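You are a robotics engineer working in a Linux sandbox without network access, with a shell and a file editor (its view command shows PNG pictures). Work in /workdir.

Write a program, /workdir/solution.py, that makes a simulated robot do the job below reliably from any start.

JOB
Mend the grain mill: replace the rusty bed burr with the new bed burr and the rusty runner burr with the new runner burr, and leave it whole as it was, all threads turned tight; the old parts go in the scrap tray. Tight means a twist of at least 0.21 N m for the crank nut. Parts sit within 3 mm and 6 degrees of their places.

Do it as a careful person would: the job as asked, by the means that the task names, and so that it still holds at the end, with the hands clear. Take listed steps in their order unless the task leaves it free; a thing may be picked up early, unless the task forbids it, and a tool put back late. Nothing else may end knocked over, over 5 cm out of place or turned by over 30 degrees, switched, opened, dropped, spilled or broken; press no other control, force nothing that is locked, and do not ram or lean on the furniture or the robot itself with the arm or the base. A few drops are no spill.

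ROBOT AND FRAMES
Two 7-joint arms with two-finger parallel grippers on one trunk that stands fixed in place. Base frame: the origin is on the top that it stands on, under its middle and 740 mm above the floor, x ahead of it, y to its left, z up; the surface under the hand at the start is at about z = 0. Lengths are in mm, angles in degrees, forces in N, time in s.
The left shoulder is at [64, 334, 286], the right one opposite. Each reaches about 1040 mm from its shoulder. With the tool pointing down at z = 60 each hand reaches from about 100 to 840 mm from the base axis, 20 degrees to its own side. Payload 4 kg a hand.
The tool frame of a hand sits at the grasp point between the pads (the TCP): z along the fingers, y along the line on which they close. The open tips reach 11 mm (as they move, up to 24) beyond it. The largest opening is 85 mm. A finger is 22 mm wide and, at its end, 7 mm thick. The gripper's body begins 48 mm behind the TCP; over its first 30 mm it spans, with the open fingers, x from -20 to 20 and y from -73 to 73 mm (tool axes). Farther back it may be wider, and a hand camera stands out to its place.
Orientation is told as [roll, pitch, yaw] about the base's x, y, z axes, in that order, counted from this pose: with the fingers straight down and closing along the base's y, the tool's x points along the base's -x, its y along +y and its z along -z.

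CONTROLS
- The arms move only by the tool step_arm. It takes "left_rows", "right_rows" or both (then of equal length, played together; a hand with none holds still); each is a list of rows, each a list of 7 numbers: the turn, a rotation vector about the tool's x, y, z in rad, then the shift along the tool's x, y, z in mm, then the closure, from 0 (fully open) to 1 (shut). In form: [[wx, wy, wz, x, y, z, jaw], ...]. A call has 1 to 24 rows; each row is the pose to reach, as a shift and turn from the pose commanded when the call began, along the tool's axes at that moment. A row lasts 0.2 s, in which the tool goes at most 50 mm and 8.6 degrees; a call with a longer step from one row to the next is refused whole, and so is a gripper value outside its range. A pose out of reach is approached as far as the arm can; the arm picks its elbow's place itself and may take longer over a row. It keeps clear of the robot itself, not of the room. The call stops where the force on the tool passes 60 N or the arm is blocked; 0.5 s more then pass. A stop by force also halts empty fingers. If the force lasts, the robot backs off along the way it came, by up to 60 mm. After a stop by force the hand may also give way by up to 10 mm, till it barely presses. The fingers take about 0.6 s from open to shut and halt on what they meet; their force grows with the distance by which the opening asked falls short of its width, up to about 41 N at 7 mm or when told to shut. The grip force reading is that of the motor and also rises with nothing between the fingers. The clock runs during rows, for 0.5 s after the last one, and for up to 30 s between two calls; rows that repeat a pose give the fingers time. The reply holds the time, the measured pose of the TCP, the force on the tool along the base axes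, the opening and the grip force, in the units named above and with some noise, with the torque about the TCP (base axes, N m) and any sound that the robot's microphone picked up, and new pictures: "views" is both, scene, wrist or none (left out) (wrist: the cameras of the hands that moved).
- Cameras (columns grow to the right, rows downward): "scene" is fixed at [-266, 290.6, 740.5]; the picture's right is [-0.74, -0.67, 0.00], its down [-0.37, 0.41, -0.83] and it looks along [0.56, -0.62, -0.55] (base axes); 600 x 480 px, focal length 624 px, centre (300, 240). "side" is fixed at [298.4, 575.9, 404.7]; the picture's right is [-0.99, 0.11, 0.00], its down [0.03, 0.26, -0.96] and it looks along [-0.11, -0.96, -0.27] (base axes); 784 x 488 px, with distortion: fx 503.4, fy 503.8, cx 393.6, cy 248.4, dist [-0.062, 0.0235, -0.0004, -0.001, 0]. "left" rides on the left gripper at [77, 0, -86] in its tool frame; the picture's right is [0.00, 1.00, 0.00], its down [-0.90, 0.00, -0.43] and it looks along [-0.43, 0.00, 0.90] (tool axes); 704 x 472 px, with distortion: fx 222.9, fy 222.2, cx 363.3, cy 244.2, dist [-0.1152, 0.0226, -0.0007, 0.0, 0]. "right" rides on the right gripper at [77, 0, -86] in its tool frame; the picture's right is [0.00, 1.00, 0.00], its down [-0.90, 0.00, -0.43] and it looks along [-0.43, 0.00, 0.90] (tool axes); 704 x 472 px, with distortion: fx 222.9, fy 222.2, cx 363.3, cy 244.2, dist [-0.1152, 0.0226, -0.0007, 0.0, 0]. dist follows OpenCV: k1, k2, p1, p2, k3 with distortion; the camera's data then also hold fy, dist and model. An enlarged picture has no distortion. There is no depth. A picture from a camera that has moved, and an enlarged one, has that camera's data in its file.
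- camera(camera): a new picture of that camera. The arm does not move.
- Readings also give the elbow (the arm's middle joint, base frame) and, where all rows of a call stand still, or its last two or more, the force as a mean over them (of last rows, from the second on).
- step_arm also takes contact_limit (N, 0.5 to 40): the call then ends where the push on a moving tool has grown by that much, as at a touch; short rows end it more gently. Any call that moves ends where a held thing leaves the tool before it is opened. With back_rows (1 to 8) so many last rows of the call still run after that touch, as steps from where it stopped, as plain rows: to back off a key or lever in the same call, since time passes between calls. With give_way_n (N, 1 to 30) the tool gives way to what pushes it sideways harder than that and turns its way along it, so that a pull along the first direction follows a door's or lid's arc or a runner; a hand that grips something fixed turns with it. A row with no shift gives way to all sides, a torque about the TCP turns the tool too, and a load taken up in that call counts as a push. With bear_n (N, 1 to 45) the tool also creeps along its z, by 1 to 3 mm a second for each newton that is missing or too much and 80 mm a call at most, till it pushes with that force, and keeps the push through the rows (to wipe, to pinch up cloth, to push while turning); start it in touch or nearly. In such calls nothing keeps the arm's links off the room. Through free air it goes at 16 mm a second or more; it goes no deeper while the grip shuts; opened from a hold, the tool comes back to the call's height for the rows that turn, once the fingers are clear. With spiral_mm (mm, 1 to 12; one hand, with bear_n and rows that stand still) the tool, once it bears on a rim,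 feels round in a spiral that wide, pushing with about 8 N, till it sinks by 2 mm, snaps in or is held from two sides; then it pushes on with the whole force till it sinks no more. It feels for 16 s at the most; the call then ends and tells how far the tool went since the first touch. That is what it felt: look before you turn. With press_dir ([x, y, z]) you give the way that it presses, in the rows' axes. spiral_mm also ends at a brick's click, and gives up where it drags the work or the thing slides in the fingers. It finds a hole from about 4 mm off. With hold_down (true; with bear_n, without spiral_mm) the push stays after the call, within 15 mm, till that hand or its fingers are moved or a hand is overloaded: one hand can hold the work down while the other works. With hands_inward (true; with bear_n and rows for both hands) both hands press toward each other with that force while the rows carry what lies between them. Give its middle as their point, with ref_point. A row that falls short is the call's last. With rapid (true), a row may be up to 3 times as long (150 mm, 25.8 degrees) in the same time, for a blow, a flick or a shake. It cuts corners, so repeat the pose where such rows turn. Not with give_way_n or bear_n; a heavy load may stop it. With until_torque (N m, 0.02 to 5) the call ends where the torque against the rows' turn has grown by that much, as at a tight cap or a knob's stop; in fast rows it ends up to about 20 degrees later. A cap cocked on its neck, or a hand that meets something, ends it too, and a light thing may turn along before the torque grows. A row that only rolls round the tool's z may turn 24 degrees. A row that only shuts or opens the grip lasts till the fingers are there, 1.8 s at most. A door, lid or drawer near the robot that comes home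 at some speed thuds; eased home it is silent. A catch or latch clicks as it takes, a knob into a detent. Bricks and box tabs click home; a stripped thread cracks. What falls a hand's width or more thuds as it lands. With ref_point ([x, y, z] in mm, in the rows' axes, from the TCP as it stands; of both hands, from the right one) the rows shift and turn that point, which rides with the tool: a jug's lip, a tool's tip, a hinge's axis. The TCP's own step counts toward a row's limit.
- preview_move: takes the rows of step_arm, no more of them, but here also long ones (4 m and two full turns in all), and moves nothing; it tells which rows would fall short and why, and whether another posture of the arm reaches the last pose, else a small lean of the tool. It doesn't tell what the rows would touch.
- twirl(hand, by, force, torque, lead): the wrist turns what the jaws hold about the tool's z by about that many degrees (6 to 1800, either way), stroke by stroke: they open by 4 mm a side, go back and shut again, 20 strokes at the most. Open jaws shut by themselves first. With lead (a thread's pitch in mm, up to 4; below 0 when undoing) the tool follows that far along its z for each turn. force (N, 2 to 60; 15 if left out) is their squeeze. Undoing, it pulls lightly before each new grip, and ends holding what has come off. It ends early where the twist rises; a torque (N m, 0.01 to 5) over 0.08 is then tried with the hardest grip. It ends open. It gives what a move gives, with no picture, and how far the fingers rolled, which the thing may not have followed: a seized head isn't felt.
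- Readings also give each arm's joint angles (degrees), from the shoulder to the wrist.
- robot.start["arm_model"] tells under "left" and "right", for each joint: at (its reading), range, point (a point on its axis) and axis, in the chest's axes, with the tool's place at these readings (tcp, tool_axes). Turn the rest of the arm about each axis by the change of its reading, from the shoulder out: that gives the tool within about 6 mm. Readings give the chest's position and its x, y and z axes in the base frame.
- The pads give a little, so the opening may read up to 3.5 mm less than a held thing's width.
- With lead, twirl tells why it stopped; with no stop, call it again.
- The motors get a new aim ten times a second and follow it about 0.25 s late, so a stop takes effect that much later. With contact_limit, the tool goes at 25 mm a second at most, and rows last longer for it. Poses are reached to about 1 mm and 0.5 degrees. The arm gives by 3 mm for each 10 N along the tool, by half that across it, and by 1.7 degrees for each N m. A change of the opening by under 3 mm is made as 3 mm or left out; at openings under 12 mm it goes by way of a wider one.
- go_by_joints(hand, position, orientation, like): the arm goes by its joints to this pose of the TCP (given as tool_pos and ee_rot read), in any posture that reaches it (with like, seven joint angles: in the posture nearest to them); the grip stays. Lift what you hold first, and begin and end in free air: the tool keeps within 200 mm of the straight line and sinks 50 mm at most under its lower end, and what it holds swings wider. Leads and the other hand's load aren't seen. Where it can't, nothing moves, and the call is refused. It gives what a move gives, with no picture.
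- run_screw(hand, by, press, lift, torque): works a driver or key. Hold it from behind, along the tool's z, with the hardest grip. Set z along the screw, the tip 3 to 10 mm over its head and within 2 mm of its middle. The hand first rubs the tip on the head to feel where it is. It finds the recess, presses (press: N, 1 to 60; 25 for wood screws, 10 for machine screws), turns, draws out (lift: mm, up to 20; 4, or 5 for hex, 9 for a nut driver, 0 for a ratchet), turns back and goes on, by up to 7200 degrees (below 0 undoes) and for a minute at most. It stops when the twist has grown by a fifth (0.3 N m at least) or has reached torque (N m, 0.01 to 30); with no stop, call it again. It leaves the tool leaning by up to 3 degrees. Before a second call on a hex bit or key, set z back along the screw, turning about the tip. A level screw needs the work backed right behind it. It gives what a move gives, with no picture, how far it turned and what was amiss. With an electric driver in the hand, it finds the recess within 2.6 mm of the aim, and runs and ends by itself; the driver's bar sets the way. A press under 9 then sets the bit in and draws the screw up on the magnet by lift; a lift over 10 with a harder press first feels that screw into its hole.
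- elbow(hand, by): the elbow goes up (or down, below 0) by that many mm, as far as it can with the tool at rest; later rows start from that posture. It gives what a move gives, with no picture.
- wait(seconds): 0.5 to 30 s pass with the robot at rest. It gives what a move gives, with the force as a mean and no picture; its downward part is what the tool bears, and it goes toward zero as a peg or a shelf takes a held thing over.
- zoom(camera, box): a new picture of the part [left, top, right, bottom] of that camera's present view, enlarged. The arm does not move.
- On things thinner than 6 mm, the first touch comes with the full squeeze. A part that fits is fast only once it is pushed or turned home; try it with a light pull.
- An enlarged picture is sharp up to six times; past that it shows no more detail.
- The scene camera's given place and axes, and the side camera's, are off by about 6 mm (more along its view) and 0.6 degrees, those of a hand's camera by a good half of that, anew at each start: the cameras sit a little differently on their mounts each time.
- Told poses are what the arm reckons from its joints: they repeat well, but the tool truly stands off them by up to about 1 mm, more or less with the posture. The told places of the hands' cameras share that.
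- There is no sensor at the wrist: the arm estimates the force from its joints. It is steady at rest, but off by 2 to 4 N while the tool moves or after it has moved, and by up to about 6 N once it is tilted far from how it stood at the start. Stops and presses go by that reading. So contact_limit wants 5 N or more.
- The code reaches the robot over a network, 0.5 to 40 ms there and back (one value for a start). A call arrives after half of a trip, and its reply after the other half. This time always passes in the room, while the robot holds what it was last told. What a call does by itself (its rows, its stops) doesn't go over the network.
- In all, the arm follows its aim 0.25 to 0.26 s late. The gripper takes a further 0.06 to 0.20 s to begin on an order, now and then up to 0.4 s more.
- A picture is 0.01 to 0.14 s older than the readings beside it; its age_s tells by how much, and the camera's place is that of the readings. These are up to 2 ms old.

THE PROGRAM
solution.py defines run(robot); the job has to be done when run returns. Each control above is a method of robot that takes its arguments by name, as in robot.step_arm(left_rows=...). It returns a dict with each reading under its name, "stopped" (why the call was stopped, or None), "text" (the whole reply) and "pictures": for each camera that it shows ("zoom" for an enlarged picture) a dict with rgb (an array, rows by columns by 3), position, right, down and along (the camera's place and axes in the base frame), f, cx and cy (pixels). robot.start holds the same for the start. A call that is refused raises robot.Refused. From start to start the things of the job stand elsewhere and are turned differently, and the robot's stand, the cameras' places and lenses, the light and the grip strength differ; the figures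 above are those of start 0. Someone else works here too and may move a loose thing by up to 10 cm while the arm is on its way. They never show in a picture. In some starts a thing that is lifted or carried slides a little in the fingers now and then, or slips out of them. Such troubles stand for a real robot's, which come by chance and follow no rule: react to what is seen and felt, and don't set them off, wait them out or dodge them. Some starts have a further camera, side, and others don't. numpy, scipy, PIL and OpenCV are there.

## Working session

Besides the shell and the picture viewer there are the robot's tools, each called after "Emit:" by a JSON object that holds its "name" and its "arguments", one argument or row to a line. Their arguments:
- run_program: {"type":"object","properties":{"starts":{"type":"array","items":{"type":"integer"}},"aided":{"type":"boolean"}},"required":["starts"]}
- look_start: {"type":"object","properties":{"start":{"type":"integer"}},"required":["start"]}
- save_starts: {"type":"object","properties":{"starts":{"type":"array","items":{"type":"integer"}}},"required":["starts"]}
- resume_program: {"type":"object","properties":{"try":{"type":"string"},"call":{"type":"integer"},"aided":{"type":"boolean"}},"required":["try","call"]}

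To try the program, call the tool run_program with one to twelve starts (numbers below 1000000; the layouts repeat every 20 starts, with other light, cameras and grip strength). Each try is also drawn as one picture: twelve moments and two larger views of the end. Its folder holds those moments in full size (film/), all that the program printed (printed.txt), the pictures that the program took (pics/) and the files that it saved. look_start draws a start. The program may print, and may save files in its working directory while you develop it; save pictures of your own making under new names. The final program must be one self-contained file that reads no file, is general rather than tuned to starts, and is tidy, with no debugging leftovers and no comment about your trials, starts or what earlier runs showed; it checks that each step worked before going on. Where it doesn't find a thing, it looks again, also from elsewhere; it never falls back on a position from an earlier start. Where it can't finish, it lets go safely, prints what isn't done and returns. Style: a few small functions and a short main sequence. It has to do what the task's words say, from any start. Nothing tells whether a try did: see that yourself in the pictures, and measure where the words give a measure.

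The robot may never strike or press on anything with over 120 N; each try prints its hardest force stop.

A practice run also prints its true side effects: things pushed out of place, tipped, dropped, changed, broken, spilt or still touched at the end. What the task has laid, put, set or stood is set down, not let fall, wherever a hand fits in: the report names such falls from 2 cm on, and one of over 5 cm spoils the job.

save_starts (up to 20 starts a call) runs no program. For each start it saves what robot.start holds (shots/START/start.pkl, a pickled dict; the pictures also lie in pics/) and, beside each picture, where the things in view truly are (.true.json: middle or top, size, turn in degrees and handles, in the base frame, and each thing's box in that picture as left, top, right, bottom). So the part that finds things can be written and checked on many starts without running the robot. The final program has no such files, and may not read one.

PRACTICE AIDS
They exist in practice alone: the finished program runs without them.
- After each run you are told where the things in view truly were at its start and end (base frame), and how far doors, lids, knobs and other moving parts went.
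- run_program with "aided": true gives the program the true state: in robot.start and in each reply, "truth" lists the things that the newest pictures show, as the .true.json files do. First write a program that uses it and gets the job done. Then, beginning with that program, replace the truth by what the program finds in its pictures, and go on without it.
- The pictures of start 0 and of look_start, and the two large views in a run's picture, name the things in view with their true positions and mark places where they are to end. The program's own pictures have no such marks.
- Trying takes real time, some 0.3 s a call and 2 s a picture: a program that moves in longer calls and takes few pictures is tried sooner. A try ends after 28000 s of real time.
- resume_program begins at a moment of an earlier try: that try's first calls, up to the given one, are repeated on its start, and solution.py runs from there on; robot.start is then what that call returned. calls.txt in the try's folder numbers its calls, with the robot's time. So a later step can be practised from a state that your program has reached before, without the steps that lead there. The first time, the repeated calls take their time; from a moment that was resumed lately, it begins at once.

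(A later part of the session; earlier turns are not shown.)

```bash
cd /workdir && cat src/g_handle.py
```

```text
# ---------------------------------------------------------------- finding and taking a part

GOOD_FIT = 0.25     # of an outline where the part is expected
SURE_FIT = 0.33     # of a part that may lie anyhow, or not be there at all
FAINT_FIT = 0.27    # the same for the new runner, whose bright tube shows few edges


def sight(arm, part, guess, span, turn=None):
    """Fit a part's outline to a close picture: its score and pose."""
    view = arm.zoom(apply(guess, part.outline[:, :3]), span + 4)
    if view is None:
        return 0.0, guess
    score, found = fit(view, part.outline, guess, span, min(part.period / 2, 45 if turn is None else turn))
    LOG("sight", part.name, "%.2f" % score, P(found), TRUE(part))  # DEV
    OVER(view, part.outline, found, part.name + " %.2f" % score, guess, arm)  # DEV
    return score, found


def check_hold(arm):
    """See how the held part sits, as it may have slid down between the fingers; tells whether it shows."""
    part, guess = arm.part, arm.tool @ arm.hold
    view = arm.zoom(apply(guess, part.outline[:, :3]), 12)
    fits = [fit(view, part.outline, shifted(guess, -drop * UP), 6) for drop in np.arange(0, 10, 1.5)]
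    worth = [score - 0.02 * (guess - found)[2, 3] - min(gap(guess, found) / 10, 0.4) ** 2 for score, found in fits]
    score, found = fit(view, part.outline, fits[np.argmax(worth)][1], 1.5, min(part.period / 2, 6))
    LOG("hold", part.name, "%.2f" % score, np.round((found - guess)[:3, 3], 1), np.round(worth, 2), TRUE(part))  # DEV
    OVER(view, part.outline, found, part.name + " %.2f" % score, guess, arm)  # DEV
    if score > GOOD_FIT:
        arm.hold = np.linalg.inv(arm.tool) @ found
    return score > GOOD_FIT


def look_past_hand(arm):
    """A picture that ends at the hand's own fingertips."""
    view = arm.look()
    view.rgb = view.rgb[:int(view.project(apply(arm.tool, np.array([12.0, 0, 12])))[1])]
    return view


def likely_place(bench, part, views, tried):
    """The best patch of the part's colour and size, on the table or on the mill: its score, middle and floor."""
    allowed = (beside(np.dstack([GRID_X, GRID_Y]), bench.fixtures()).min(2) > 8) & around(part.pose, 110 * len(views))
    for other in bench.parts:
        if other.colour == part.colour and not other.missing:
            allowed &= ~around(other.pose, 35)
    found, on_mill = [], around(bench.mill, 90)
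    for floor, region in ((0, ~around(bench.mill, 70)), (PLATE_Z, on_mill), (160, on_mill)):
        z, outside = floor + part.middle[2] + 5, 1.8 * part.radius
        marks = [(part.colour, z, ring(0, 0.8 * part.radius), 1), (part.colour, z, ring(outside, outside + 12), -1)]
        for point in tried:
            region = region & ~around(pose(point), 30 * (abs(point[2] - z) < 40))
        score, where = match(views, marks, allowed=allowed & region, agree=2)
        found.append((score, where[:3, 3] + z * UP, floor))
    return max(found, key=lambda place: place[0])


def teeth(views, bed):
    """How plainly the top of a bed burr at this pose shows its 24 teeth; middling if no view faces it."""
    rings = apply(bed, np.array([unit(np.arange(360)).T * radius + 12 * UP for radius in (19, 21, 23, 25)]))
    shades = [np.log(view.sample(view.rgb, view.project(rings)) + 10).mean((0, 2))
              for view in views if (view.position - bed[:3, 3]) @ bed[:3, 2] > 70]
    return max((abs(np.fft.rfft(shade))[22:27].max() for shade in shades), default=1.5)


def settled(bench, part, where, views):
    """A fitted pose, set straight where the part must be lying flat or sitting on the spindle."""
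    if part in (bench.old_bed, bench.new_bed):
        ways = (where, where @ part.handles[1].foot)
        LOG("teeth", [(round(lean_of(way)), round(teeth(views, way), 1)) for way in ways])  # DEV
        where = min(ways, key=lean_of) if part is bench.old_bed else max(ways, key=partial(teeth, views))
    if lean_of(where) < 7:
        where = pose(where[:3, 3], yaw_of(where if part.period else part.pose))
        if bench.on_spindle(where):
            where[:2, 3] = bench.mill[:2, 3]
    drop = min(np.array([0, 18, PLATE_Z, part.seat_z]) - part.underside(where), key=abs)
    return shifted(where, drop * (abs(drop) < 3) * UP)


def examine(bench, part, point, floor):
    """Look at a point from three sides; tells whether the part lies there, in whatever attitude."""
    arm, views = bench.left, []
    park(bench, bench.right)
    for _ in range(3):
        if hover(bench, arm, point, views):
            views += filter(None, [arm.zoom(point[None], np.linalg.norm(part.shell - part.middle, axis=1).max() + 30)])
    if len(views) < 2:
        return False
    score, found = fit_freely(views, part, point, floor)
    EXAMINED(bench, part, point, floor, views, score, found)  # DEV
    enough = FAINT_FIT if part is bench.new_runner else SURE_FIT
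    if score > enough and beside(apply(found, part.middle), bench.fixtures()).min() > 8:
        part.pose, part.missing = settled(bench, part, found, views), False
    return not part.missing


def search(bench, part):
    """Look for a part where it was last believed to be, then round the mill, then all over the table."""
    arm, last, views, tried = bench.left, part.pose[:3, 3] * [1, 1, 0], [], []
    seat = (apply(bench.seat(part), part.middle) + 8 * UP, part.seat_z)
    park(bench, bench.right)
    if gap(part.pose, bench.mill) < 30 and examine(bench, part, *seat):
        return
    for point in (last, bench.mill[:3, 3], *(arm.from_polar(*lookout)[:3, 3] * [1, 1, 0] for lookout in LOOKOUTS)):
        for _ in range(2):
            hover(bench, arm, point, views[-1:])
            views.append(look_past_hand(arm))
            SEARCHED(bench, part, views[-1])  # DEV
        for _ in range(2):
            score, place, floor = likely_place(bench, part, views, tried)
            LOG("likely", part.name, "%.2f" % score, np.round(place), TRUE(part))  # DEV
            if score < 0.3:
                break
            if examine(bench, part, place, floor):
                return
            tried.append(place)
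    if not examine(bench, part, *seat):
        raise Hopeless(f"the {part.name} was not found")


def comforts(bench, arm, part, width, poses, grips):
    """How well each grip (columns) suits taking or leaving a part at each of these equally high poses (rows)."""
    poses, floor = np.array(poses), part.underside(poses[0])
    return np.vstack([bench.comfort(arm, part, width, (some[:, None] @ grips).reshape(-1, 4, 4), floor).reshape(len(some), -1)
                      for some in np.array_split(poses, len(poses) // 50 + 1)])


def plan_grip(bench, arm, part, width, grips, goals):
    """The best grip by which a part can be taken and left at one of the goals, or None."""
    taking = comforts(bench, arm, part, width, [part.pose], grips)[0]
    grips, taking = grips[taking > 0], taking[taking > 0]
    if not len(grips) or not goals:
        return None
    ends, leaving = np.array(goals)[:, None] @ grips, comforts(bench, arm, part, width, goals, grips)
    LOG("plan", part.name, arm.side, "grips", len(grips), "pairs", (leaving > 0).sum())  # DEV
    scores = (leaving > 0) * bench.central(goals) * (np.minimum(taking, leaving) + 0.2 * (taking + leaving))
    at = best_in_reach(bench, arm, scores, np.broadcast_to(part.pose @ grips, ends.shape), ends)
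    return None if at is None else grips[at[1]]


def clasp(arm, part, width):
    """Shut the fingers on a part; tells whether it is held."""
    arm.grip(width - 10)
    if not arm.feels(width):
        return False
    arm.part, arm.width, arm.hold = part, width, np.linalg.inv(arm.tool) @ part.pose
    return True


def close_on(arm, part, width, grip):
    """Come down round a part and grip it; tells whether it is held."""
    tool = part.pose @ grip
    touched = arm.move(tool, stride=5, contact_limit=8)
    if not touched or arm.tool[2, 3] < tool[2, 3] + 3:
        arm.settle(shifted(tool, (arm.tool[2, 3] + 1.5 - tool[2, 3]) * touched * UP))
        if clasp(arm, part, width):
            arm.hold[1, 3] = np.linalg.inv(grip)[1, 3]
            return True
        arm.grip(width + 16)
    arm.refused.append(tool)
    arm.rise(part.height + 20)
    return False


def lift_clear(bench, arm):
    """Raise the held part off the spindle or whatever it lies on."""
    where = arm.tool @ arm.hold
    rise = TIP_Z + 10 - where[2, 3] if bench.on_spindle(where) else 30
    if rise > 3 and arm.rise(rise):
        raise Failed(f"the {arm.part.name} is stuck")


def take(bench, arm, part, handle, tilts, goals):
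    """Pick a part up so that it can be left at one of the goals; tells whether the arm can."""
    for _ in range(4):
        grip = plan_grip(bench, arm, part, handle.width, handle.grips(tilts=tilts), goals)
        if grip is None:
            return False
        known, seated = part.pose, bench.on_spindle(part.pose)
        across, height = (known @ grip)[:3, 1], max(TIP_Z + 20 - known[2, 3] - handle.tip_z, 30) if seated else 80
        above = pose(height * (UP - across[2] * across))
        arm.opening = handle.width + 16
        travel(bench, arm, above @ known @ grip)
        score, found = sight(arm, part, known, *((3, 8) if seated else (12, 45) if lean_of(known) < 5 else (5, 4)))
        if score > GOOD_FIT:
            part.pose = shifted(found, known[:3, 3] - found[:3, 3]) if seated else found
        elif not seated and lean_of(known) < 5:
            part.lose(known, "is not where it was")
        if gap(known, part.pose) < 8 and abs(wrap(yaw_of(known) - yaw_of(part.pose))) < 10:
            arm.move(above @ part.pose @ grip)
            if close_on(arm, part, handle.width, grip):
                lift_clear(bench, arm)
                return True
    part.lose(part.pose, "could not be gripped")


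def let_go(arm, rise):
    part, arm.part = arm.part, None
    part.pose = arm.tool @ arm.hold
    arm.grip(arm.width + 16)
    arm.rise(rise)


def free_fingers(arm):
    """Set down whatever is between the fingers right where it is, open them and draw back."""
    arm.part, arm.slipped = None, False
    arm.grip(arm.opening)
    if arm.read("grip_width") > arm.opening + 2:
        arm.move(shifted(arm.tool, (20 - arm.tool[2, 3]) * UP), stride=5, contact_limit=6)
    arm.grip(arm.width + 16)
    arm.rise(80)


# ---------------------------------------------------------------- laying a part down

UPRIGHT = (np.eye(4),)
LEFT_FRONT = np.array([250.0, 100, 0])  # where the left hand works best
NEAREST, NEARBY, ANYWHERE = 0, 15, 99   # by how much a spot may be worse than the best


def ways_up(bench, part, where):
    """The attitudes in which to put down a part that lies so: a quarter turn nearer to upright, or else the same."""
    spins = range(0, 360, 180 if part is bench.crank else 60)
    sides = [pose([0, 0, 0], roll=90) @ pose([0, 0, 0], spin) for spin in spins]
    same = [shifted(where, -where[:3, 3])]
    return [sides, same] if lean_of(where) > 150 else [UPRIGHT, same] if lean_of(where) > 45 else [UPRIGHT]


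def free_room(bench, part, points):
    """Level distance from a 2-D array of points to all that is not known to be bare table."""
    bare = cv2.distanceTransform(bench.bare.astype(np.uint8), cv2.DIST_L2, 5) * CELL
    cells = ((points[..., :2] - [GRID_X.min(), GRID_Y.min()]) / CELL).astype(np.float32)
    return np.minimum(cv2.remap(bare, cells, None, cv2.INTER_NEAREST), beside(points, bench.obstacles(part)).min(2))


def free_spots(bench, arm, part, size, spread):
    """Bare spots near the mill, off the way to the tray, where this arm and the left one work with ease."""
    spots = np.dstack([GRID_X, GRID_Y, 0 * GRID_X])[::10, ::10].reshape(-1, 3)
    shunned = bench.fixtures() + (placed(bench.tray, TRAY_SOLIDS) if bench.tray is not None else [])
    room = np.min([free_room(bench, part, spots[None])[0], beside(spots, shunned).min(1) - 35, spots[:, 0] - 40], 0)
    spots, room = spots[room > size + 14], room[room > size + 14]
    if not len(spots):
        raise Failed(f"there is no room for the {part.name}")
    grips = part.handles[0].grips(headings=range(0, 360, 20), tilts=part.tilts[-1:] if arm is bench.left else (0, 20))
    ease = [np.sort(comforts(bench, hand, part, part.handles[0].width, [*map(pose, spots)], grips))[:, -5:].mean(1)
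            for hand in {arm, bench.left}]
    worth = 1.5 * np.min(ease, 0) + np.minimum(room - size, 40) / 2 - np.linalg.norm(spots - bench.mill[:3, 3], axis=1) / 12
    chosen = []
    for k in np.argsort(-worth):
        if worth[k] >= worth.max() - spread and all(np.linalg.norm(spots[k] - spot) > 80 for spot in chosen):
            chosen.append(spots[k])
    return chosen[:30]


def onward_ease(bench, part, poses):
    """How well the left hand can go on with a part from each of these poses: to mount it or to turn it further up."""
    if lean_of(poses[0]) < 45:
        handle = part.handles[0]
        return comforts(bench, bench.left, part, handle.width, poses, handle.grips(tilts=part.tilts[-1:])).max(1)
    goals, ease = free_places(bench, bench.left, part, ways_up(bench, part, poses[0])[0], ANYWHERE), np.zeros(len(poses))
    for handle in part.handles:
        grips = handle.grips()
        leaving = comforts(bench, bench.left, part, handle.width, goals, grips).max(0)
        taking = comforts(bench, bench.left, part, handle.width, poses, grips[leaving > 0])
        ease = np.maximum(ease, np.minimum(taking, leaving[leaving > 0]).max(1, initial=0))
    return np.minimum(ease, 25)


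def free_places(bench, arm, part, attitudes=UPRIGHT, spread=NEAREST):
    """Poses for a part on the table, from which the left hand can take it again and go on with it."""
    size = 40 if lean_of(attitudes[0]) > 45 or part is bench.crank else part.radius
    turns = [pose([0, 0, 0], yaw) @ attitude for attitude in attitudes for yaw in range(0, 360, 20)]
    hulls = carried(np.array(turns), part.shell)
    offsets = (hulls.min(1) + hulls.max(1) * [1, 1, 0]) / [2, 2, 1]
    goals = np.array([shifted(turn, spot - offset) for spot in free_spots(bench, arm, part, size, spread)
                      for turn, offset in zip(turns, offsets)])
    ease = onward_ease(bench, part, goals) - 99 * (free_room(bench, part, carried(goals, part.shell[::2])).min(1) < 10)
    return list(goals[ease >= min(0.7 * ease.max(), ease.max())])


def tray_places(bench, part):
    """Poses in the tray: its far end for the tall runner, any free spot for the bed."""
    if bench.tray is None:
        raise Hopeless("the scrap tray was not found")
    away = np.sign((bench.tray[:3, 3] - bench.left.shoulder) @ bench.tray[:3, 0])
    along = (32, 55) if part is bench.old_runner else (-55, -40, -20, 40, 55)
    spots = apply(bench.tray, np.array([[away * u, v, 4] for u in along for v in (0, -16, 16)]))
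    spots = spots[beside(spots, bench.obstacles(part)).min(1) > part.radius + 9]
    return [pose(spot, yaw) for spot in spots for yaw in range(0, 360, 30)]


def best_goal(bench, arm, *choices):
    """The goal at which the arm can best leave what it holds, from the first list that has one."""
    for goals in filter(None, choices):
        tools = np.array(goals) @ np.linalg.inv(arm.hold)
        scores = bench.comfort(arm, arm.part, arm.width, tools, arm.part.underside(goals[0]) - 1)
        at = best_in_reach(bench, arm, scores * bench.central(goals)[:, 0], tools)
        if at is not None:
            return goals[at[0]]
    raise Failed(f"the {arm.part.name} cannot be brought to its place")


def stand_off(bench, arm, goal, z, back):
    """Hold the part at a height, short of its goal where there is room, so that the camera sees both."""
    tool = shifted(goal, (z - arm.part.underside(goal)) * UP) @ np.linalg.inv(arm.hold)
    tools = np.array([shifted(tool, -back * k * unit(tool_angles(tool)[0])) for k in (1, 0.7, 0.4, 0)])
    room = np.minimum(clearance(tools, hand_balls(arm.width), bench.obstacles(arm.part)), 4 * arm.reach(tools))
    travel(bench, arm, tools[(np.minimum(room, 20) * arm.trust(tools).round()).argmax()])


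def lower(bench, arm, goal):
    """Set the held part down at a goal; tells whether nothing was in the way."""
    part, tipped = arm.part, lean_of(arm.part.pose) > 45
    travel(bench, arm, shifted(goal @ np.linalg.inv(arm.hold), 40 * UP))
    if not tipped:
        check_hold(arm)
    tool = goal @ np.linalg.inv(arm.hold)
    touched = arm.move(shifted(tool, -8 * UP), stride=5, contact_limit=6)
    LOG("set down at", P(arm.tool @ arm.hold), "short %.1f" % (arm.tool[2, 3] - tool[2, 3]))  # DEV
    if not touched or arm.tool[2, 3] > tool[2, 3] + 9:
        arm.refused.append(tool)
        arm.rise(40)
        return False
    let_go(arm, 70)
    score, part.pose = sight(arm, part, goal, 10, 10)
    part.missing = tipped or score < GOOD_FIT
    if part.missing and not examine(bench, part, apply(goal, part.middle), 0):
        part.lose(goal, "is not where it was put")
    return True


def looks_bare(bench, arm, goal):
    """Look past the held part at its goal; a hand that leans far cannot see it and has to feel."""
    if abs(tool_angles(goal @ np.linalg.inv(arm.hold))[1]) > 40 or lean_of(goal) > 45:
        return True
    stand_off(bench, arm, goal, 110, arm.part.radius + 14)
    view, spot = arm.look(), apply(goal, arm.part.core[None]) * [1, 1, 0]
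    LOG("spot wood %.2f black %.2f" % (view.shows("wood", spot).mean(), view.shows("black", spot).mean()))  # DEV
    return (view.shows("wood", spot) + view.shows("black", spot)).mean() > 0.4     # the hand and the crank are black


def lay_aside(bench, arm, *choices):
    """Put the held part on the table, at a goal from the first list that has one in reach."""
    goal = best_goal(bench, arm, *choices)
    if not looks_bare(bench, arm, goal) or not lower(bench, arm, goal):
        bench.bare &= ~around(goal, 40)
        raise Failed(f"something lies where the {arm.part.name} was to go")


def lay_in_tray(bench, arm):
    """See where the tray stands now, and set the held part down in it."""
    for z, back in ((140, 110), (250, 140)):
        stand_off(bench, arm, best_goal(bench, arm, tray_places(bench, arm.part)), z, back)
        view = arm.look()
        score, tray = fit(view, TRAY_RIM, bench.tray, 105, 15)
        steel = view.shows("steel", apply(tray, TRAY_RIM[None, :, :3] * 0.7)).mean()
        LOG("tray again %.2f steel %.2f" % (score, steel), P(tray))  # DEV
        if score > 0.3 and steel > 0.3:
            bench.tray = tray
            if lower(bench, arm, best_goal(bench, arm, tray_places(bench, arm.part))):
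                return
    raise Failed("no free place was found in the scrap tray")


def pushes(bench, part):
    """Pushes along the table with shut fingers: for each its worth, its shift and the hand's first and last pose."""
    arm, balls, others = bench.left, hand_balls(0), bench.obstacles(part)
    body, middle = part.balls(part.pose), apply(part.pose, part.core).mean(0) * [1, 1, 0]
    fingers = Handle(0, 3 + part.underside(part.pose)).grips(headings=range(0, 360, 30), tilts=(-30, -15, 0, 15, 30))
    for way, back, length in product(unit(np.arange(0, 360, 15)).T, (10, 22, 40), (40, 70)):
        along, aside = np.array([way, np.cross(UP, way)]) @ (body[:, :3] - middle).T
        rear = middle + way * np.where(abs(aside) < body[:, 3] + 7, along - body[:, 3], 0).min()
        track = part.hull(part.pose) + np.outer([0, 0.3, 0.6, 1], length * way)[:, None]
        rooms = beside(track, others).min((1, 2))
        if rooms.min() > min(rooms[0], 0) - 15:      # it may have to slide along something
            first, halfway, last = (pose(rear + by * way) @ fingers for by in (-back, length / 2, length - 7))
            margin = np.min([clearance(first, balls, bench.obstacles()), clearance(halfway, balls, others),
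                             clearance(last, balls, others), arm.reach(first), arm.reach(pose(90 * UP) @ last)], 0)
            gain = min(free_room(bench, part, track[-1:]).min(), 50) + length / 7 * way @ unit(bearing(LEFT_FRONT - middle))
            at = margin.argmax()
            yield (margin[at] > 1) * (30 + gain + min(margin[at], 10)), length * way, first[at], last[at]


def nudge(bench, part):
    """Push a part that no grip suits to where there is more room."""
    arm, found = bench.left, list(pushes(bench, part))
    worth, shifts, firsts, lasts = map(np.array, zip(*found or [(0, UP, arm.tool, arm.tool)]))
    park(bench, bench.right)
    at = best_in_reach(bench, arm, worth * (part.underside(part.pose) < 20), firsts, lasts)
    if at is None:
        raise Failed(f"the {part.name} is out of reach")
    arm.opening = 0.0
    travel(bench, arm, shifted(firsts[at], 90 * UP))
    if not arm.move(firsts[at], stride=5, contact_limit=8):
        arm.move(lasts[at], stride=5, contact_limit=12)
    arm.refused.append(firsts[at])
    arm.rise(90)
    LOG("nudged by", np.round(shifts[at]), "from", P(part.pose))  # DEV
    part.lose(shifted(part.pose, shifts[at]), "had to be pushed clear")


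# ---------------------------------------------------------------- putting a part on the spindle

def seats(bench, part):
    """Where a part may go; the crank has to suit the runner's square as it stands."""
    if part is bench.crank:
        return [bench.seat(part) @ pose([0, 0, 0], wrap(yaw_of(bench.new_runner.pose) - part.yaw, 90))]
    step = 10 if part is bench.nut else part.period or 360
    return [bench.seat(part) @ pose([0, 0, 0], yaw) for yaw in range(0, 360, step)]


def aim(bench, arm, goal):
    """Measure the held part against the spindle's tip: the tool pose that puts it at its goal."""
    part = arm.part
    stand_off(bench, arm, goal, TIP_Z + 10, part.radius + 14)
    if not check_hold(arm):
        raise Failed(f"the {part.name} has shifted in the fingers")
    tip = pose(bench.mill[:3, 3] + TIP_Z * UP)
    view = arm.zoom(tip[None, :3, 3], 14)
    score, tip = fit(view, TIP, tip, 2.5)
    LOG("tip %.2f" % score, np.round(tip[:2, 3] - bench.mill[:2, 3], 2))  # DEV
    if score > 0.4:
        goal = shifted(goal, (tip[:3, 3] - goal[:3, 3]) * [1, 1, 0])
    return goal @ np.linalg.inv(arm.hold)


def press_down(arm, force, rows=None, **options):
    down = (-UP @ arm.tool[:3, :3]).tolist()
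    arm.step(rows or arm.rows([arm.tool] * 5), bear_n=force, press_dir=down, **options)


def swung(arm, yaw):
    """The tool pose that turns the held part about its own axis."""
    middle = (arm.tool @ arm.hold)[:3, 3]
    return pose(middle, yaw) @ pose(-middle) @ arm.tool


def slide_on(bench, arm, tool):
    """Lower the held part along the spindle to this tool pose; tells whether it got there."""
    def short():
        return arm.tool[2, 3] - tool[2, 3]
    above = shifted(tool, short() * UP)
    arm.move(above, stride=20)
    arm.settle(above)
    for _ in range(4):
        arm.move(shifted(arm.tool, -(short() + 4) * UP), stride=5, contact_limit=8)
        LOG("short %.1f" % short())  # DEV
        if short() < 1.5:
            return True
        before = short()
        press_down(arm, 10, spiral_mm=2.5)
        LOG("after spiral short %.1f" % short())  # DEV
        if short() > before - 2 and arm.part.period:
            press_down(arm, 8, arm.rows([swung(arm, yaw) for yaw in (1.5, 3, 4.5, 3, 0, -1.5, -3, -4.5, -3, 0)]))
            LOG("after wiggle short %.1f" % short())  # DEV
        if short() < 1.5 or short() > before - 2:
            return short() < 4.5    # whatever could catch it lies higher than that
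    return False


def put_on(bench, arm, rest=0.0):
    """Put the held part on the spindle, down to rest above its seat."""
    for _ in range(2):
        goal = best_goal(bench, arm, seats(bench, arm.part))
        if slide_on(bench, arm, shifted(aim(bench, arm, goal), rest * UP)):
            return
        lift_clear(bench, arm)
    raise Failed(f"the {arm.part.name} does not go on")


def square_up(arm):
    """Turn the seated part that is still held to how it was."""
    score, found = sight(arm, arm.part, arm.tool @ arm.hold, 3, 8)
    off = wrap(arm.part.yaw + 1 - yaw_of(found), arm.part.period)
    if score > GOOD_FIT and abs(off) > 1.5:
        arm.move(swung(arm, off), stride=5)
```

```bash
cd /workdir && cat src/h_job.py; cat build.py; cat tmp/h_drop.py; cat mockall.sh
```

```text
# ---------------------------------------------------------------- the crank nut

PITCH = 1.25
THREAD = 7.5        # how far the nut rises till it is off
STROKE = 170.0


def nut_rise(bench):
    return max(bench.nut.pose[2, 3] - bench.nut.seat_z, 0)


def nut_grip(bench, turn):
    """The grip on the nut with the hand turned from straight ahead."""
    heading = bearing(bench.mill[:3, 3] - bench.left.shoulder) + turn - yaw_of(bench.nut.pose)
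    return bench.nut.handles[0].grips(headings=[heading], tilts=[0])[0]


def roll(arm, angle, rise, **options):
    """Roll the hand clockwise about its own axis."""
    count = int(abs(angle) / 24) + 1
    jaw = 1 - arm.opening / 85
    return arm.step([[0, 0, np.radians(angle) * k / count, 0, 0, -rise * k / count, jaw] for k in range(1, count + 1)], **options)


def stroke(bench, angle, **options):
    """Take the nut anew and turn it along its thread, clockwise by angle; tells whether it was stopped."""
    arm, nut, turn = bench.left, bench.nut, np.sign(angle) * STROKE / 2
    width, grip = nut.handles[0].width, nut_grip(bench, turn)
    if arm.part:
        arm.part = None
        arm.grip(width + 10)
        roll(arm, arm.polar(arm.tool)[3] - turn, (nut.pose @ grip)[2, 3] - arm.tool[2, 3])
        arm.settle(nut.pose @ grip)
        held = clasp(arm, nut, width)
    else:
        arm.opening = width + 16
        travel(bench, arm, shifted(nut.pose @ grip, 35 * UP))
        held = close_on(arm, nut, width, grip)
    if not held:
        nut.lose(nut.pose, "is not on the spindle")
    rise = nut_rise(bench)
    stopped = roll(arm, angle, max(-PITCH * angle / 360, -rise), **options)
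    rise = np.clip(rise - PITCH * (turn - arm.polar(arm.tool)[3]) / 360, 0, THREAD)
    nut.pose = shifted(bench.seat(nut), rise * UP)
    LOG("rise %.2f" % rise)  # DEV
    return stopped


def comes_free(arm):
    """Try the held nut with a light pull."""
    tool, before = arm.tool, arm.read("contact_force")[2]
    arm.move(shifted(tool, 4 * UP), shifted(tool, 4 * UP))
    LOG("pull %.1f" % (arm.read("contact_force")[2] - before))  # DEV
    if arm.read("contact_force")[2] - before > -5:
        return True
    arm.move(tool)
    return False


def unscrew(bench):
    for _ in range(28):
        stroke(bench, -STROKE)
        if nut_rise(bench) > THREAD - 0.01 and comes_free(bench.left):
            return lift_clear(bench, bench.left)
    raise Failed("the crank nut does not come off")


def is_tight(bench):
    """Turn the held nut on till the fingers slide round it, then measure the twist that it bears."""
    arm = bench.left
    stroke(bench, 45)
    arm.part, arm.opening = None, 45.0
    arm.call("twirl", hand=arm.side, by=90, force=60, torque=0.27, lead=PITCH)
    tight = "torque asked" in (arm.reading["stopped"] or "")
    arm.rise(40)
    return tight


def screw_on(bench):
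    for _ in range(28):
        near = nut_rise(bench) < 1.5
        stopped = stroke(bench, STROKE, **({"until_torque": 0.35} if near else {}))
        if (stopped or nut_rise(bench) == 0) and is_tight(bench):
            bench.nut.pose = bench.seat(bench.nut)
            return
    raise Failed("the crank nut does not get tight")


# ---------------------------------------------------------------- the steps of the job

def fetch(bench, part):
    """Bring a part, with either hand and any grip, nearer to standing where the left hand takes it well."""
    spreads = (ANYWHERE,) if lean_of(part.pose) > 45 else (NEARBY, ANYWHERE)
    for (arm, other), spread in product(((bench.left, bench.right), (bench.right, bench.left)), spreads):
        park(bench, other)
        for attitudes in ways_up(bench, part, part.pose):
            goals = free_places(bench, arm, part, attitudes, spread)
            if any(take(bench, arm, part, handle, handle.tilts, goals) for handle in part.handles):
                return lay_aside(bench, arm, goals)
    nudge(bench, part)


def pick_up(bench, part, goals):
    """Get a part into the left hand so that it can be left at one of the goals."""
    for _ in range(7):
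        park(bench, bench.right)
        if lean_of(part.pose) < 5 and take(bench, bench.left, part, part.handles[0], part.tilts, goals):
            return
        fetch(bench, part)
    raise Failed(f"the {part.name} cannot be taken as it must")


def take_off(bench, part):
    """Take a part off the mill and stand it on the table."""
    for _ in range(7):
        if lean_of(part.pose) < 5 and part.pose[2, 3] < 3:
            return
        if not bench.on_spindle(part.pose):
            fetch(bench, part)
            continue
        goals = free_places(bench, bench.left, part)
        if part is bench.nut:
            unscrew(bench)
        else:
            pick_up(bench, part, goals)
        lay_aside(bench, bench.left, goals)
    raise Failed(f"the {part.name} does not stand on the table")


def scrap(bench, part):
    """Put a part into the tray."""
    goals = tray_places(bench, part)
    if (abs(part.hull(np.linalg.inv(bench.tray) @ part.pose)[:, :2]) > [101, 61]).any():
        pick_up(bench, part, goals)
        lay_in_tray(bench, bench.left)


def mount(bench, part):
    """Put a part on its seat in the mill."""
    arm = bench.left
    pick_up(bench, part, seats(bench, part))
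    put_on(bench, arm)
    if part is bench.crank:
        square_up(arm)
    let_go(arm, TIP_Z + 20 - part.seat_z - part.handles[0].tip_z)
    seat = pose(bench.seat(part)[:3, 3], yaw_of(part.pose))
    score, found = sight(arm, part, seat, 3, 8)
    part.pose = pose(seat[:3, 3], yaw_of(found))
    if score < GOOD_FIT:
        part.lose(seat, "is not on its seat")


def fasten(bench, nut):
    """Put the nut on the spindle and turn it tight."""
    if not bench.on_spindle(nut.pose):
        pick_up(bench, nut, seats(bench, nut))
        put_on(bench, bench.left, THREAD)
        nut.pose = shifted(bench.seat(nut), THREAD * UP)
    screw_on(bench)


def empty_hands(bench):
    """After a mishap, put down whatever is held."""
    for arm in (bench.left, bench.right):
        if arm.slipped:
            free_fingers(arm)
        elif arm.part and bench.on_spindle(arm.tool @ arm.hold) and arm.part.underside(arm.tool @ arm.hold) < TIP_Z:
            part = arm.part
            part.pose, part.missing = arm.tool @ arm.hold, True
            free_fingers(arm)
        elif arm.part:
            ways = ways_up(bench, arm.part, arm.part.pose)
            lay_aside(bench, arm, *(free_places(bench, arm, arm.part, way, spread) for way in ways for spread in (NEARBY, ANYWHERE)))


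def persist(bench, action, *parts):
    """Do a step, starting it anew after a mishap."""
    for attempt in range(9):
        try:
            empty_hands(bench)
            if any(part.missing for part in parts):
                search(bench, *parts)
            elif attempt and bench.mill is not None:
                park(bench, bench.left)
            return action(bench, *parts)
        except Failed as mishap:
            print(mishap)
            LOG("MISHAP", mishap)  # DEV
    raise Hopeless("it keeps going wrong")


def give_up(bench):
    """Put down whatever is held and draw the hands back."""
    try:
        empty_hands(bench)
    except (Failed, Hopeless):
        for arm in (bench.left, bench.right):
            if arm.part or arm.slipped:
                free_fingers(arm)


def run(robot):
    bench = Bench(Arm(robot, "left"), Arm(robot, "right"))
    steps = [(take_off, bench.nut), (take_off, bench.crank), (take_off, bench.hopper),
             (scrap, bench.old_runner), (scrap, bench.old_bed),
             (mount, bench.new_bed), (mount, bench.new_runner),
             (mount, bench.hopper), (mount, bench.crank), (fasten, bench.nut)]
    try:
        persist(bench, survey)
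        while steps:
            STAGE(bench, *steps[0])  # DEV
            persist(bench, *steps[0])
            steps.pop(0)
            bench.left.refused.clear()
        bench.left.rise(60)
        EXTRA(bench.left)  # DEV
        print("the mill is mended")
    except Hopeless as trouble:
        print(f"{trouble}; not done:", ", ".join(f"{action.__name__} {part.name}" for action, part in steps))
        EXTRA(bench.left)  # DEV
        give_up(bench)
    print("t", bench.left.reading["t"])  # DEV
import sys,glob,re
dev=len(sys.argv)>1
out=''
for f in sorted(glob.glob('src/[a-y]_*.py')):
    if f.endswith('_dev.py') and not dev: continue
    out+=open(f).read().rstrip('\n')+'\n\n\n'
if not dev: out=''.join(l for l in out.splitlines(True) if not l.rstrip().endswith('# DEV'))
out=out.rstrip('\n')+'\n'
if len(sys.argv)>2: out+='\n'+open(sys.argv[2]).read()
open('solution.py','w').write(out)
compile(out,'solution.py','exec'); print(len(out.splitlines()),'lines')
LAYOUTS={0: [190.0, -180.0, 305.0, -182.0], 1: [290.0, -130.0, 157.0, 74.0], 2: [240.0, -180.0, 104.0, -111.0], 3: [340.0, 70.0, 152.0, 208.0], 4: [190.0, -130.0, 9.0, -130.0], 5: [190.0, -180.0, 214.0, -25.0], 6: [140.0, -80.0, 43.0, -205.0], 7: [240.0, -130.0, 209.0, 154.0], 8: [140.0, -30.0, 69.0, 142.0], 9: [240.0, -80.0, 156.0, 249.0], 10: [240.0, -180.0, 301.0, -46.0], 11: [340.0, 70.0, 163.0, 293.0], 12: [290.0, -130.0, 154.0, 90.0], 13: [190.0, -80.0, 106.0, 87.0], 14: [240.0, -30.0, 249.0, 198.0], 15: [240.0, -130.0, 238.0, 116.0], 16: [340.0, 70.0, 180.0, 225.0], 17: [240.0, -130.0, 207.0, 81.0], 18: [290.0, -130.0, 174.0, 11.0], 19: [340.0, -30.0, 282.0, 278.0]}
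import random, traceback
TIME_LIMIT = 1000.0
_F = dict(rows=None, armed=None); _rng = random.Random(0)
def TNAME(part): return {"hopper": "mill hopper", "crank": "mill crank"}.get(part.name, part.name)
_lift, _step, _search, _settled = lift_clear, Arm.step, search, settled
def lift_clear(bench, arm):
    if _F["armed"] is arm.part:
        where = arm.tool @ arm.hold
        _F["rows"] = _rng.randint(2, 12) + (int(max(TIP_Z - where[2, 3], 0) / 20) if bench.on_spindle(where) else 0); _F["armed"] = None
    _lift(bench, arm)
def step(self, rows, **options):
    if self.part and _F["rows"] is not None:
        n = _F["rows"]; _F["rows"] -= len(rows)
        if n < len(rows):
            _F["rows"] = None; rows = [list(r) for r in rows[:n + 3]]
            for r in rows[n:]: r[6] = max(1 - (self.width + 14) / 85, 0)
            LOG("DROP", self.part.name, "row", n)
    elif not self.part: _F["rows"] = None
    return _step(self, rows, **options)
Arm.step = step
def settled(bench, part, where):
    where = _settled(bench, part, where); t = _TRUTH.get(TNAME(part))
    if len(part.handles) == 2 and t and t["tilt"] > 150 and lean_of(where) < 30 and "rusty" not in part.name:
        LOG("FLIPPED by truth"); where = where @ part.handles[1].foot
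    return where
def off_truth(part):
    t = _TRUTH.get(TNAME(part))
    middle = apply(part.pose, np.array([41.0 * (part.name == "crank"), 0, part.height / 2]))
    lean = lean_of(part.pose); dl = abs(lean - t["tilt"])
    if len(part.handles) == 2: dl = min(dl, abs(180 - lean - t["tilt"]))
    return np.linalg.norm(middle - t["centre"]), dl
def search(bench, part):
    LOGPIC(bench.left, bench.left.robot.camera(camera="scene"))
    try: _search(bench, part)
    except Hopeless as e: LOG("SEARCH", e)
    t = _TRUTH.get(TNAME(part))
    if not part.missing and max(off_truth(part)) < 8:
        LOG("FOUND", part.name, "err %.1f lean err %.1f" % off_truth(part), t); return
    LOG("WRONG", part.name, part.missing, P(part.pose), t)
    if t["centre"][2] > -20:
        part.missing = True; c = np.array(t["centre"], float)
        if part.name == "crank": c -= 41 * unit(t["yaw"])
        examine(bench, part, c + [_rng.uniform(-6, 6) for _ in range(3)])
        if not part.missing and max(off_truth(part)) < 8:
            LOG("FOUND with help", part.name, "err %.1f lean err %.1f" % off_truth(part)); return
    part.missing = True; bench.others.append((*t["centre"][:2], 0, 0, 60, t["centre"][2] + 45, 0))
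    raise Hopeless("lost " + part.name)
def tumble(bench, part):
    if getattr(part, "tumbled", False): return take_off(bench, part)
    arm = bench.left; handle = part.handles[2 if part is bench.crank else 0]
    if not take(bench, arm, part, handle, (45, 54), free_places(bench, arm, part, UPRIGHT, 3)):
        fetch(bench, part); raise Failed("fetched first")
    spot = free_spots(bench, arm, part, 70)[0]; az, r = arm.polar(pose(spot))[:2]
    tilt = -65 if len(part.handles) == 2 else _rng.choice([-30, -50, -65])
    tools = np.array([arm.from_polar(az, r, 170, turn, tilt) for turn in range(-100, 101, 10)])
    tool = tools[np.minimum(arm.reach(tools), clearance(pose(-60 * UP) @ tools, hand_balls(85), bench.obstacles(part))).argmax()]
    travel(bench, arm, tool)
    b = hand_balls(85); low = (apply(arm.tool, b[:, :3])[:, 2] - b[:, 3]).min()
    arm.rise(-min(part.underside(arm.tool @ arm.hold) - 25, low - 15))
    part.tumbled = True; LOG("TUMBLE", part.name, P(arm.tool @ arm.hold)); arm.opening = 85.0; arm.grip(85)
def near_by(bench, part):
    fetch(bench, part)
def run(robot):
    b = bench = Bench(Arm(robot, "left"), Arm(robot, "right"))
    persist(bench, survey)
    me = np.r_[b.mill[:2, 3], b.new_bed.pose[:2, 3]]; K = min(LAYOUTS, key=lambda k: np.linalg.norm(me - LAYOUTS[k])); _rng.seed(K); LOG("LAYOUT", K)
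    job = [(take_off, b.nut), (take_off, b.crank), (take_off, b.hopper), (scrap, b.old_runner), (scrap, b.old_bed),
           (mount, b.new_bed), (mount, b.new_runner), (mount, b.hopper), (mount, b.crank), (fasten, b.nut)]
    T = lambda p: (tumble, p); O = lambda p: (take_off, p)
    steps = {6: [(near_by, b.new_bed), T(b.new_bed), T(b.new_runner), O(b.nut), T(b.nut)],
             8: [(near_by, b.new_bed), T(b.new_runner), O(b.nut), T(b.nut), T(b.new_bed)],
             11: [(near_by, b.new_bed), T(b.new_bed), O(b.nut), O(b.crank), T(b.crank), T(b.nut)],
             1: [T(b.new_runner), O(b.nut), O(b.crank), O(b.hopper), T(b.hopper), T(b.crank)],
             15: [O(b.nut), T(b.nut), O(b.crank), T(b.crank), O(b.hopper), T(b.hopper)]}.get(K, job)
    drops = {3: (0, 1, 2, 3, 4), 4: (5, 6, 7), 5: (1, 3, 5, 7), 9: (2, 4, 6, 8), 12: (7, 8, 9), 17: (0, 1, 2, 3, 4), 19: (5, 6, 8, 9)}.get(K, ())
    for k, (action, part) in enumerate(steps):
        STAGE(bench, action, part); _F["armed"] = part if k in drops else None
        try:
            persist(bench, action, part); print("ok", action.__name__, part.name, bench.left.reading["t"])
        except (Hopeless, robot.Refused) as e:
            print("FAILED", action.__name__, part.name, e); LOG("FAILED", action.__name__, part.name, e)
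            give_up(bench); t = _TRUTH.get(TNAME(part)) or dict(centre=part.pose[:3, 3])
            if "time" in str(e) or action in (mount, fasten) or np.hypot(*(t["centre"][:2] - b.mill[:2, 3])) < 50: break
        except Exception:
            print(traceback.format_exc()); LOG(traceback.format_exc()); break
        bench.left.refused.clear()
    EXTRA(bench.left)
(python3 t_mock.py 0 1 2 3 4 5 6 7 8 9 > tmp/m1.txt 2>&1 & python3 t_mock.py 10 11 12 13 14 15 16 17 18 19 > tmp/m2.txt 2>&1; wait); cat tmp/m1.txt tmp/m2.txt | grep -v "^t " | paste - - | sed 's/the mill is mended/ok/' | cut -c1-220
```

```bash
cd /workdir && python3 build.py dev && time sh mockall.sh
```

```text
1736 lines
0 ok	    calls 208 reach 99 4s cl:34 hl:34 rr:30 rb:21 nb:20 nr:34 hl:34 cl:34 cn:43 travel 20.0
1 ok	    calls 219 reach 99 5s cl:35 hl:34 rr:30 rb:21 nb:43 nb:22 nr:34 hl:34 cl:35 cn:43 travel 20.0
2 ok	    calls 223 reach 99 9s cl:34 hl:17 rr:30 rb:21 nb:15 nb:22 nr:33 hl:34 cl:34 cn:43 travel 20.0
3 ok	    calls 222 reach 99 7s cl:34 hl:34 rr:30 rb:20 nb:38 nb:22 nr:31 hl:34 cl:34 cn:43 travel 20.0
4 ok	    calls 210 reach 99 6s cl:35 hl:26 rr:30 rb:20 nb:20 nr:35 hl:34 cl:36 cn:43 travel 20.0
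5 ok	    calls 221 reach 99 7s cl:28 hl:33 rr:30 rb:21 nb:25 nb:22 nr:31 hl:33 cl:36 cn:43 travel 20.0
6 ok	    calls 222 reach 99 21s cl:23 hl:33 rr:29 rb:20 nb:20 nb:23 nr:34 hl:33 cl:36 cn:42 travel 10.0
7 ok	    calls 221 reach 99 6s cl:36 hl:34 rr:30 rb:21 nb:30 nb:21 nr:35 hl:34 cl:36 cn:43 travel 20.0
8 ok	    calls 225 reach 99 17s cl:29 hl:25 rr:29 rb:20 nb:22 nb:19 nr:34 hl:34 cl:36 cn:43 travel 20.0
9 ok	    calls 225 reach 99 13s cl:27 hl:34 rr:28 rb:20 nb:26 nb:22 nr:34 hl:34 cl:36 cn:43 travel 20.0
10 ok	    calls 218 reach 99 5s cl:36 hl:34 rr:30 rb:21 nb:31 nb:21 nr:33 hl:34 cl:36 cn:42 travel 20.0
11 ok	    calls 222 reach 99 5s cl:34 hl:34 rr:30 rb:20 nb:38 nb:23 nr:34 hl:34 cl:34 cn:43 travel 20.0
12 ok	    calls 221 reach 99 13s cl:35 hl:34 rr:30 rb:21 nb:30 nb:24 nr:35 hl:34 cl:35 cn:43 travel 20.0
13 ok	    calls 223 reach 99 8s cl:20 hl:34 rr:29 rb:20 nb:33 nb:23 nr:35 hl:34 cl:36 cn:43 travel 20.0
14 ok	    calls 223 reach 99 8s cl:36 hl:34 rr:30 rb:20 nb:20 nb:21 nr:35 hl:34 cl:36 cn:43 travel 20.0
15 ok	    calls 222 reach -5 15s cl:33 hl:34 rr:30 rb:21 nb:30 nb:23 nr:34 hl:34 cl:36 cn:43 travel 20.0
16 ok	    calls 220 reach 99 7s cl:34 hl:33 rr:30 rb:20 nb:38 nb:23 nr:34 hl:33 cl:34 cn:43 travel 20.0
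17 ok	    calls 221 reach 99 7s cl:36 hl:34 rr:30 rb:21 nb:20 nb:22 nr:25 hl:34 cl:36 cn:43 travel 20.0
18 ok	    calls 222 reach 99 6s cl:35 hl:34 rr:30 rb:21 nb:24 nb:23 nr:35 hl:34 cl:36 cn:43 travel 20.0
19 ok	    calls 221 reach 99 6s cl:36 hl:34 rr:29 rb:20 nb:36 nb:23 nr:30 hl:34 cl:36 cn:43 travel 20.0
real	1m35.861s
user	2m55.076s
sys	0m0.717s
```

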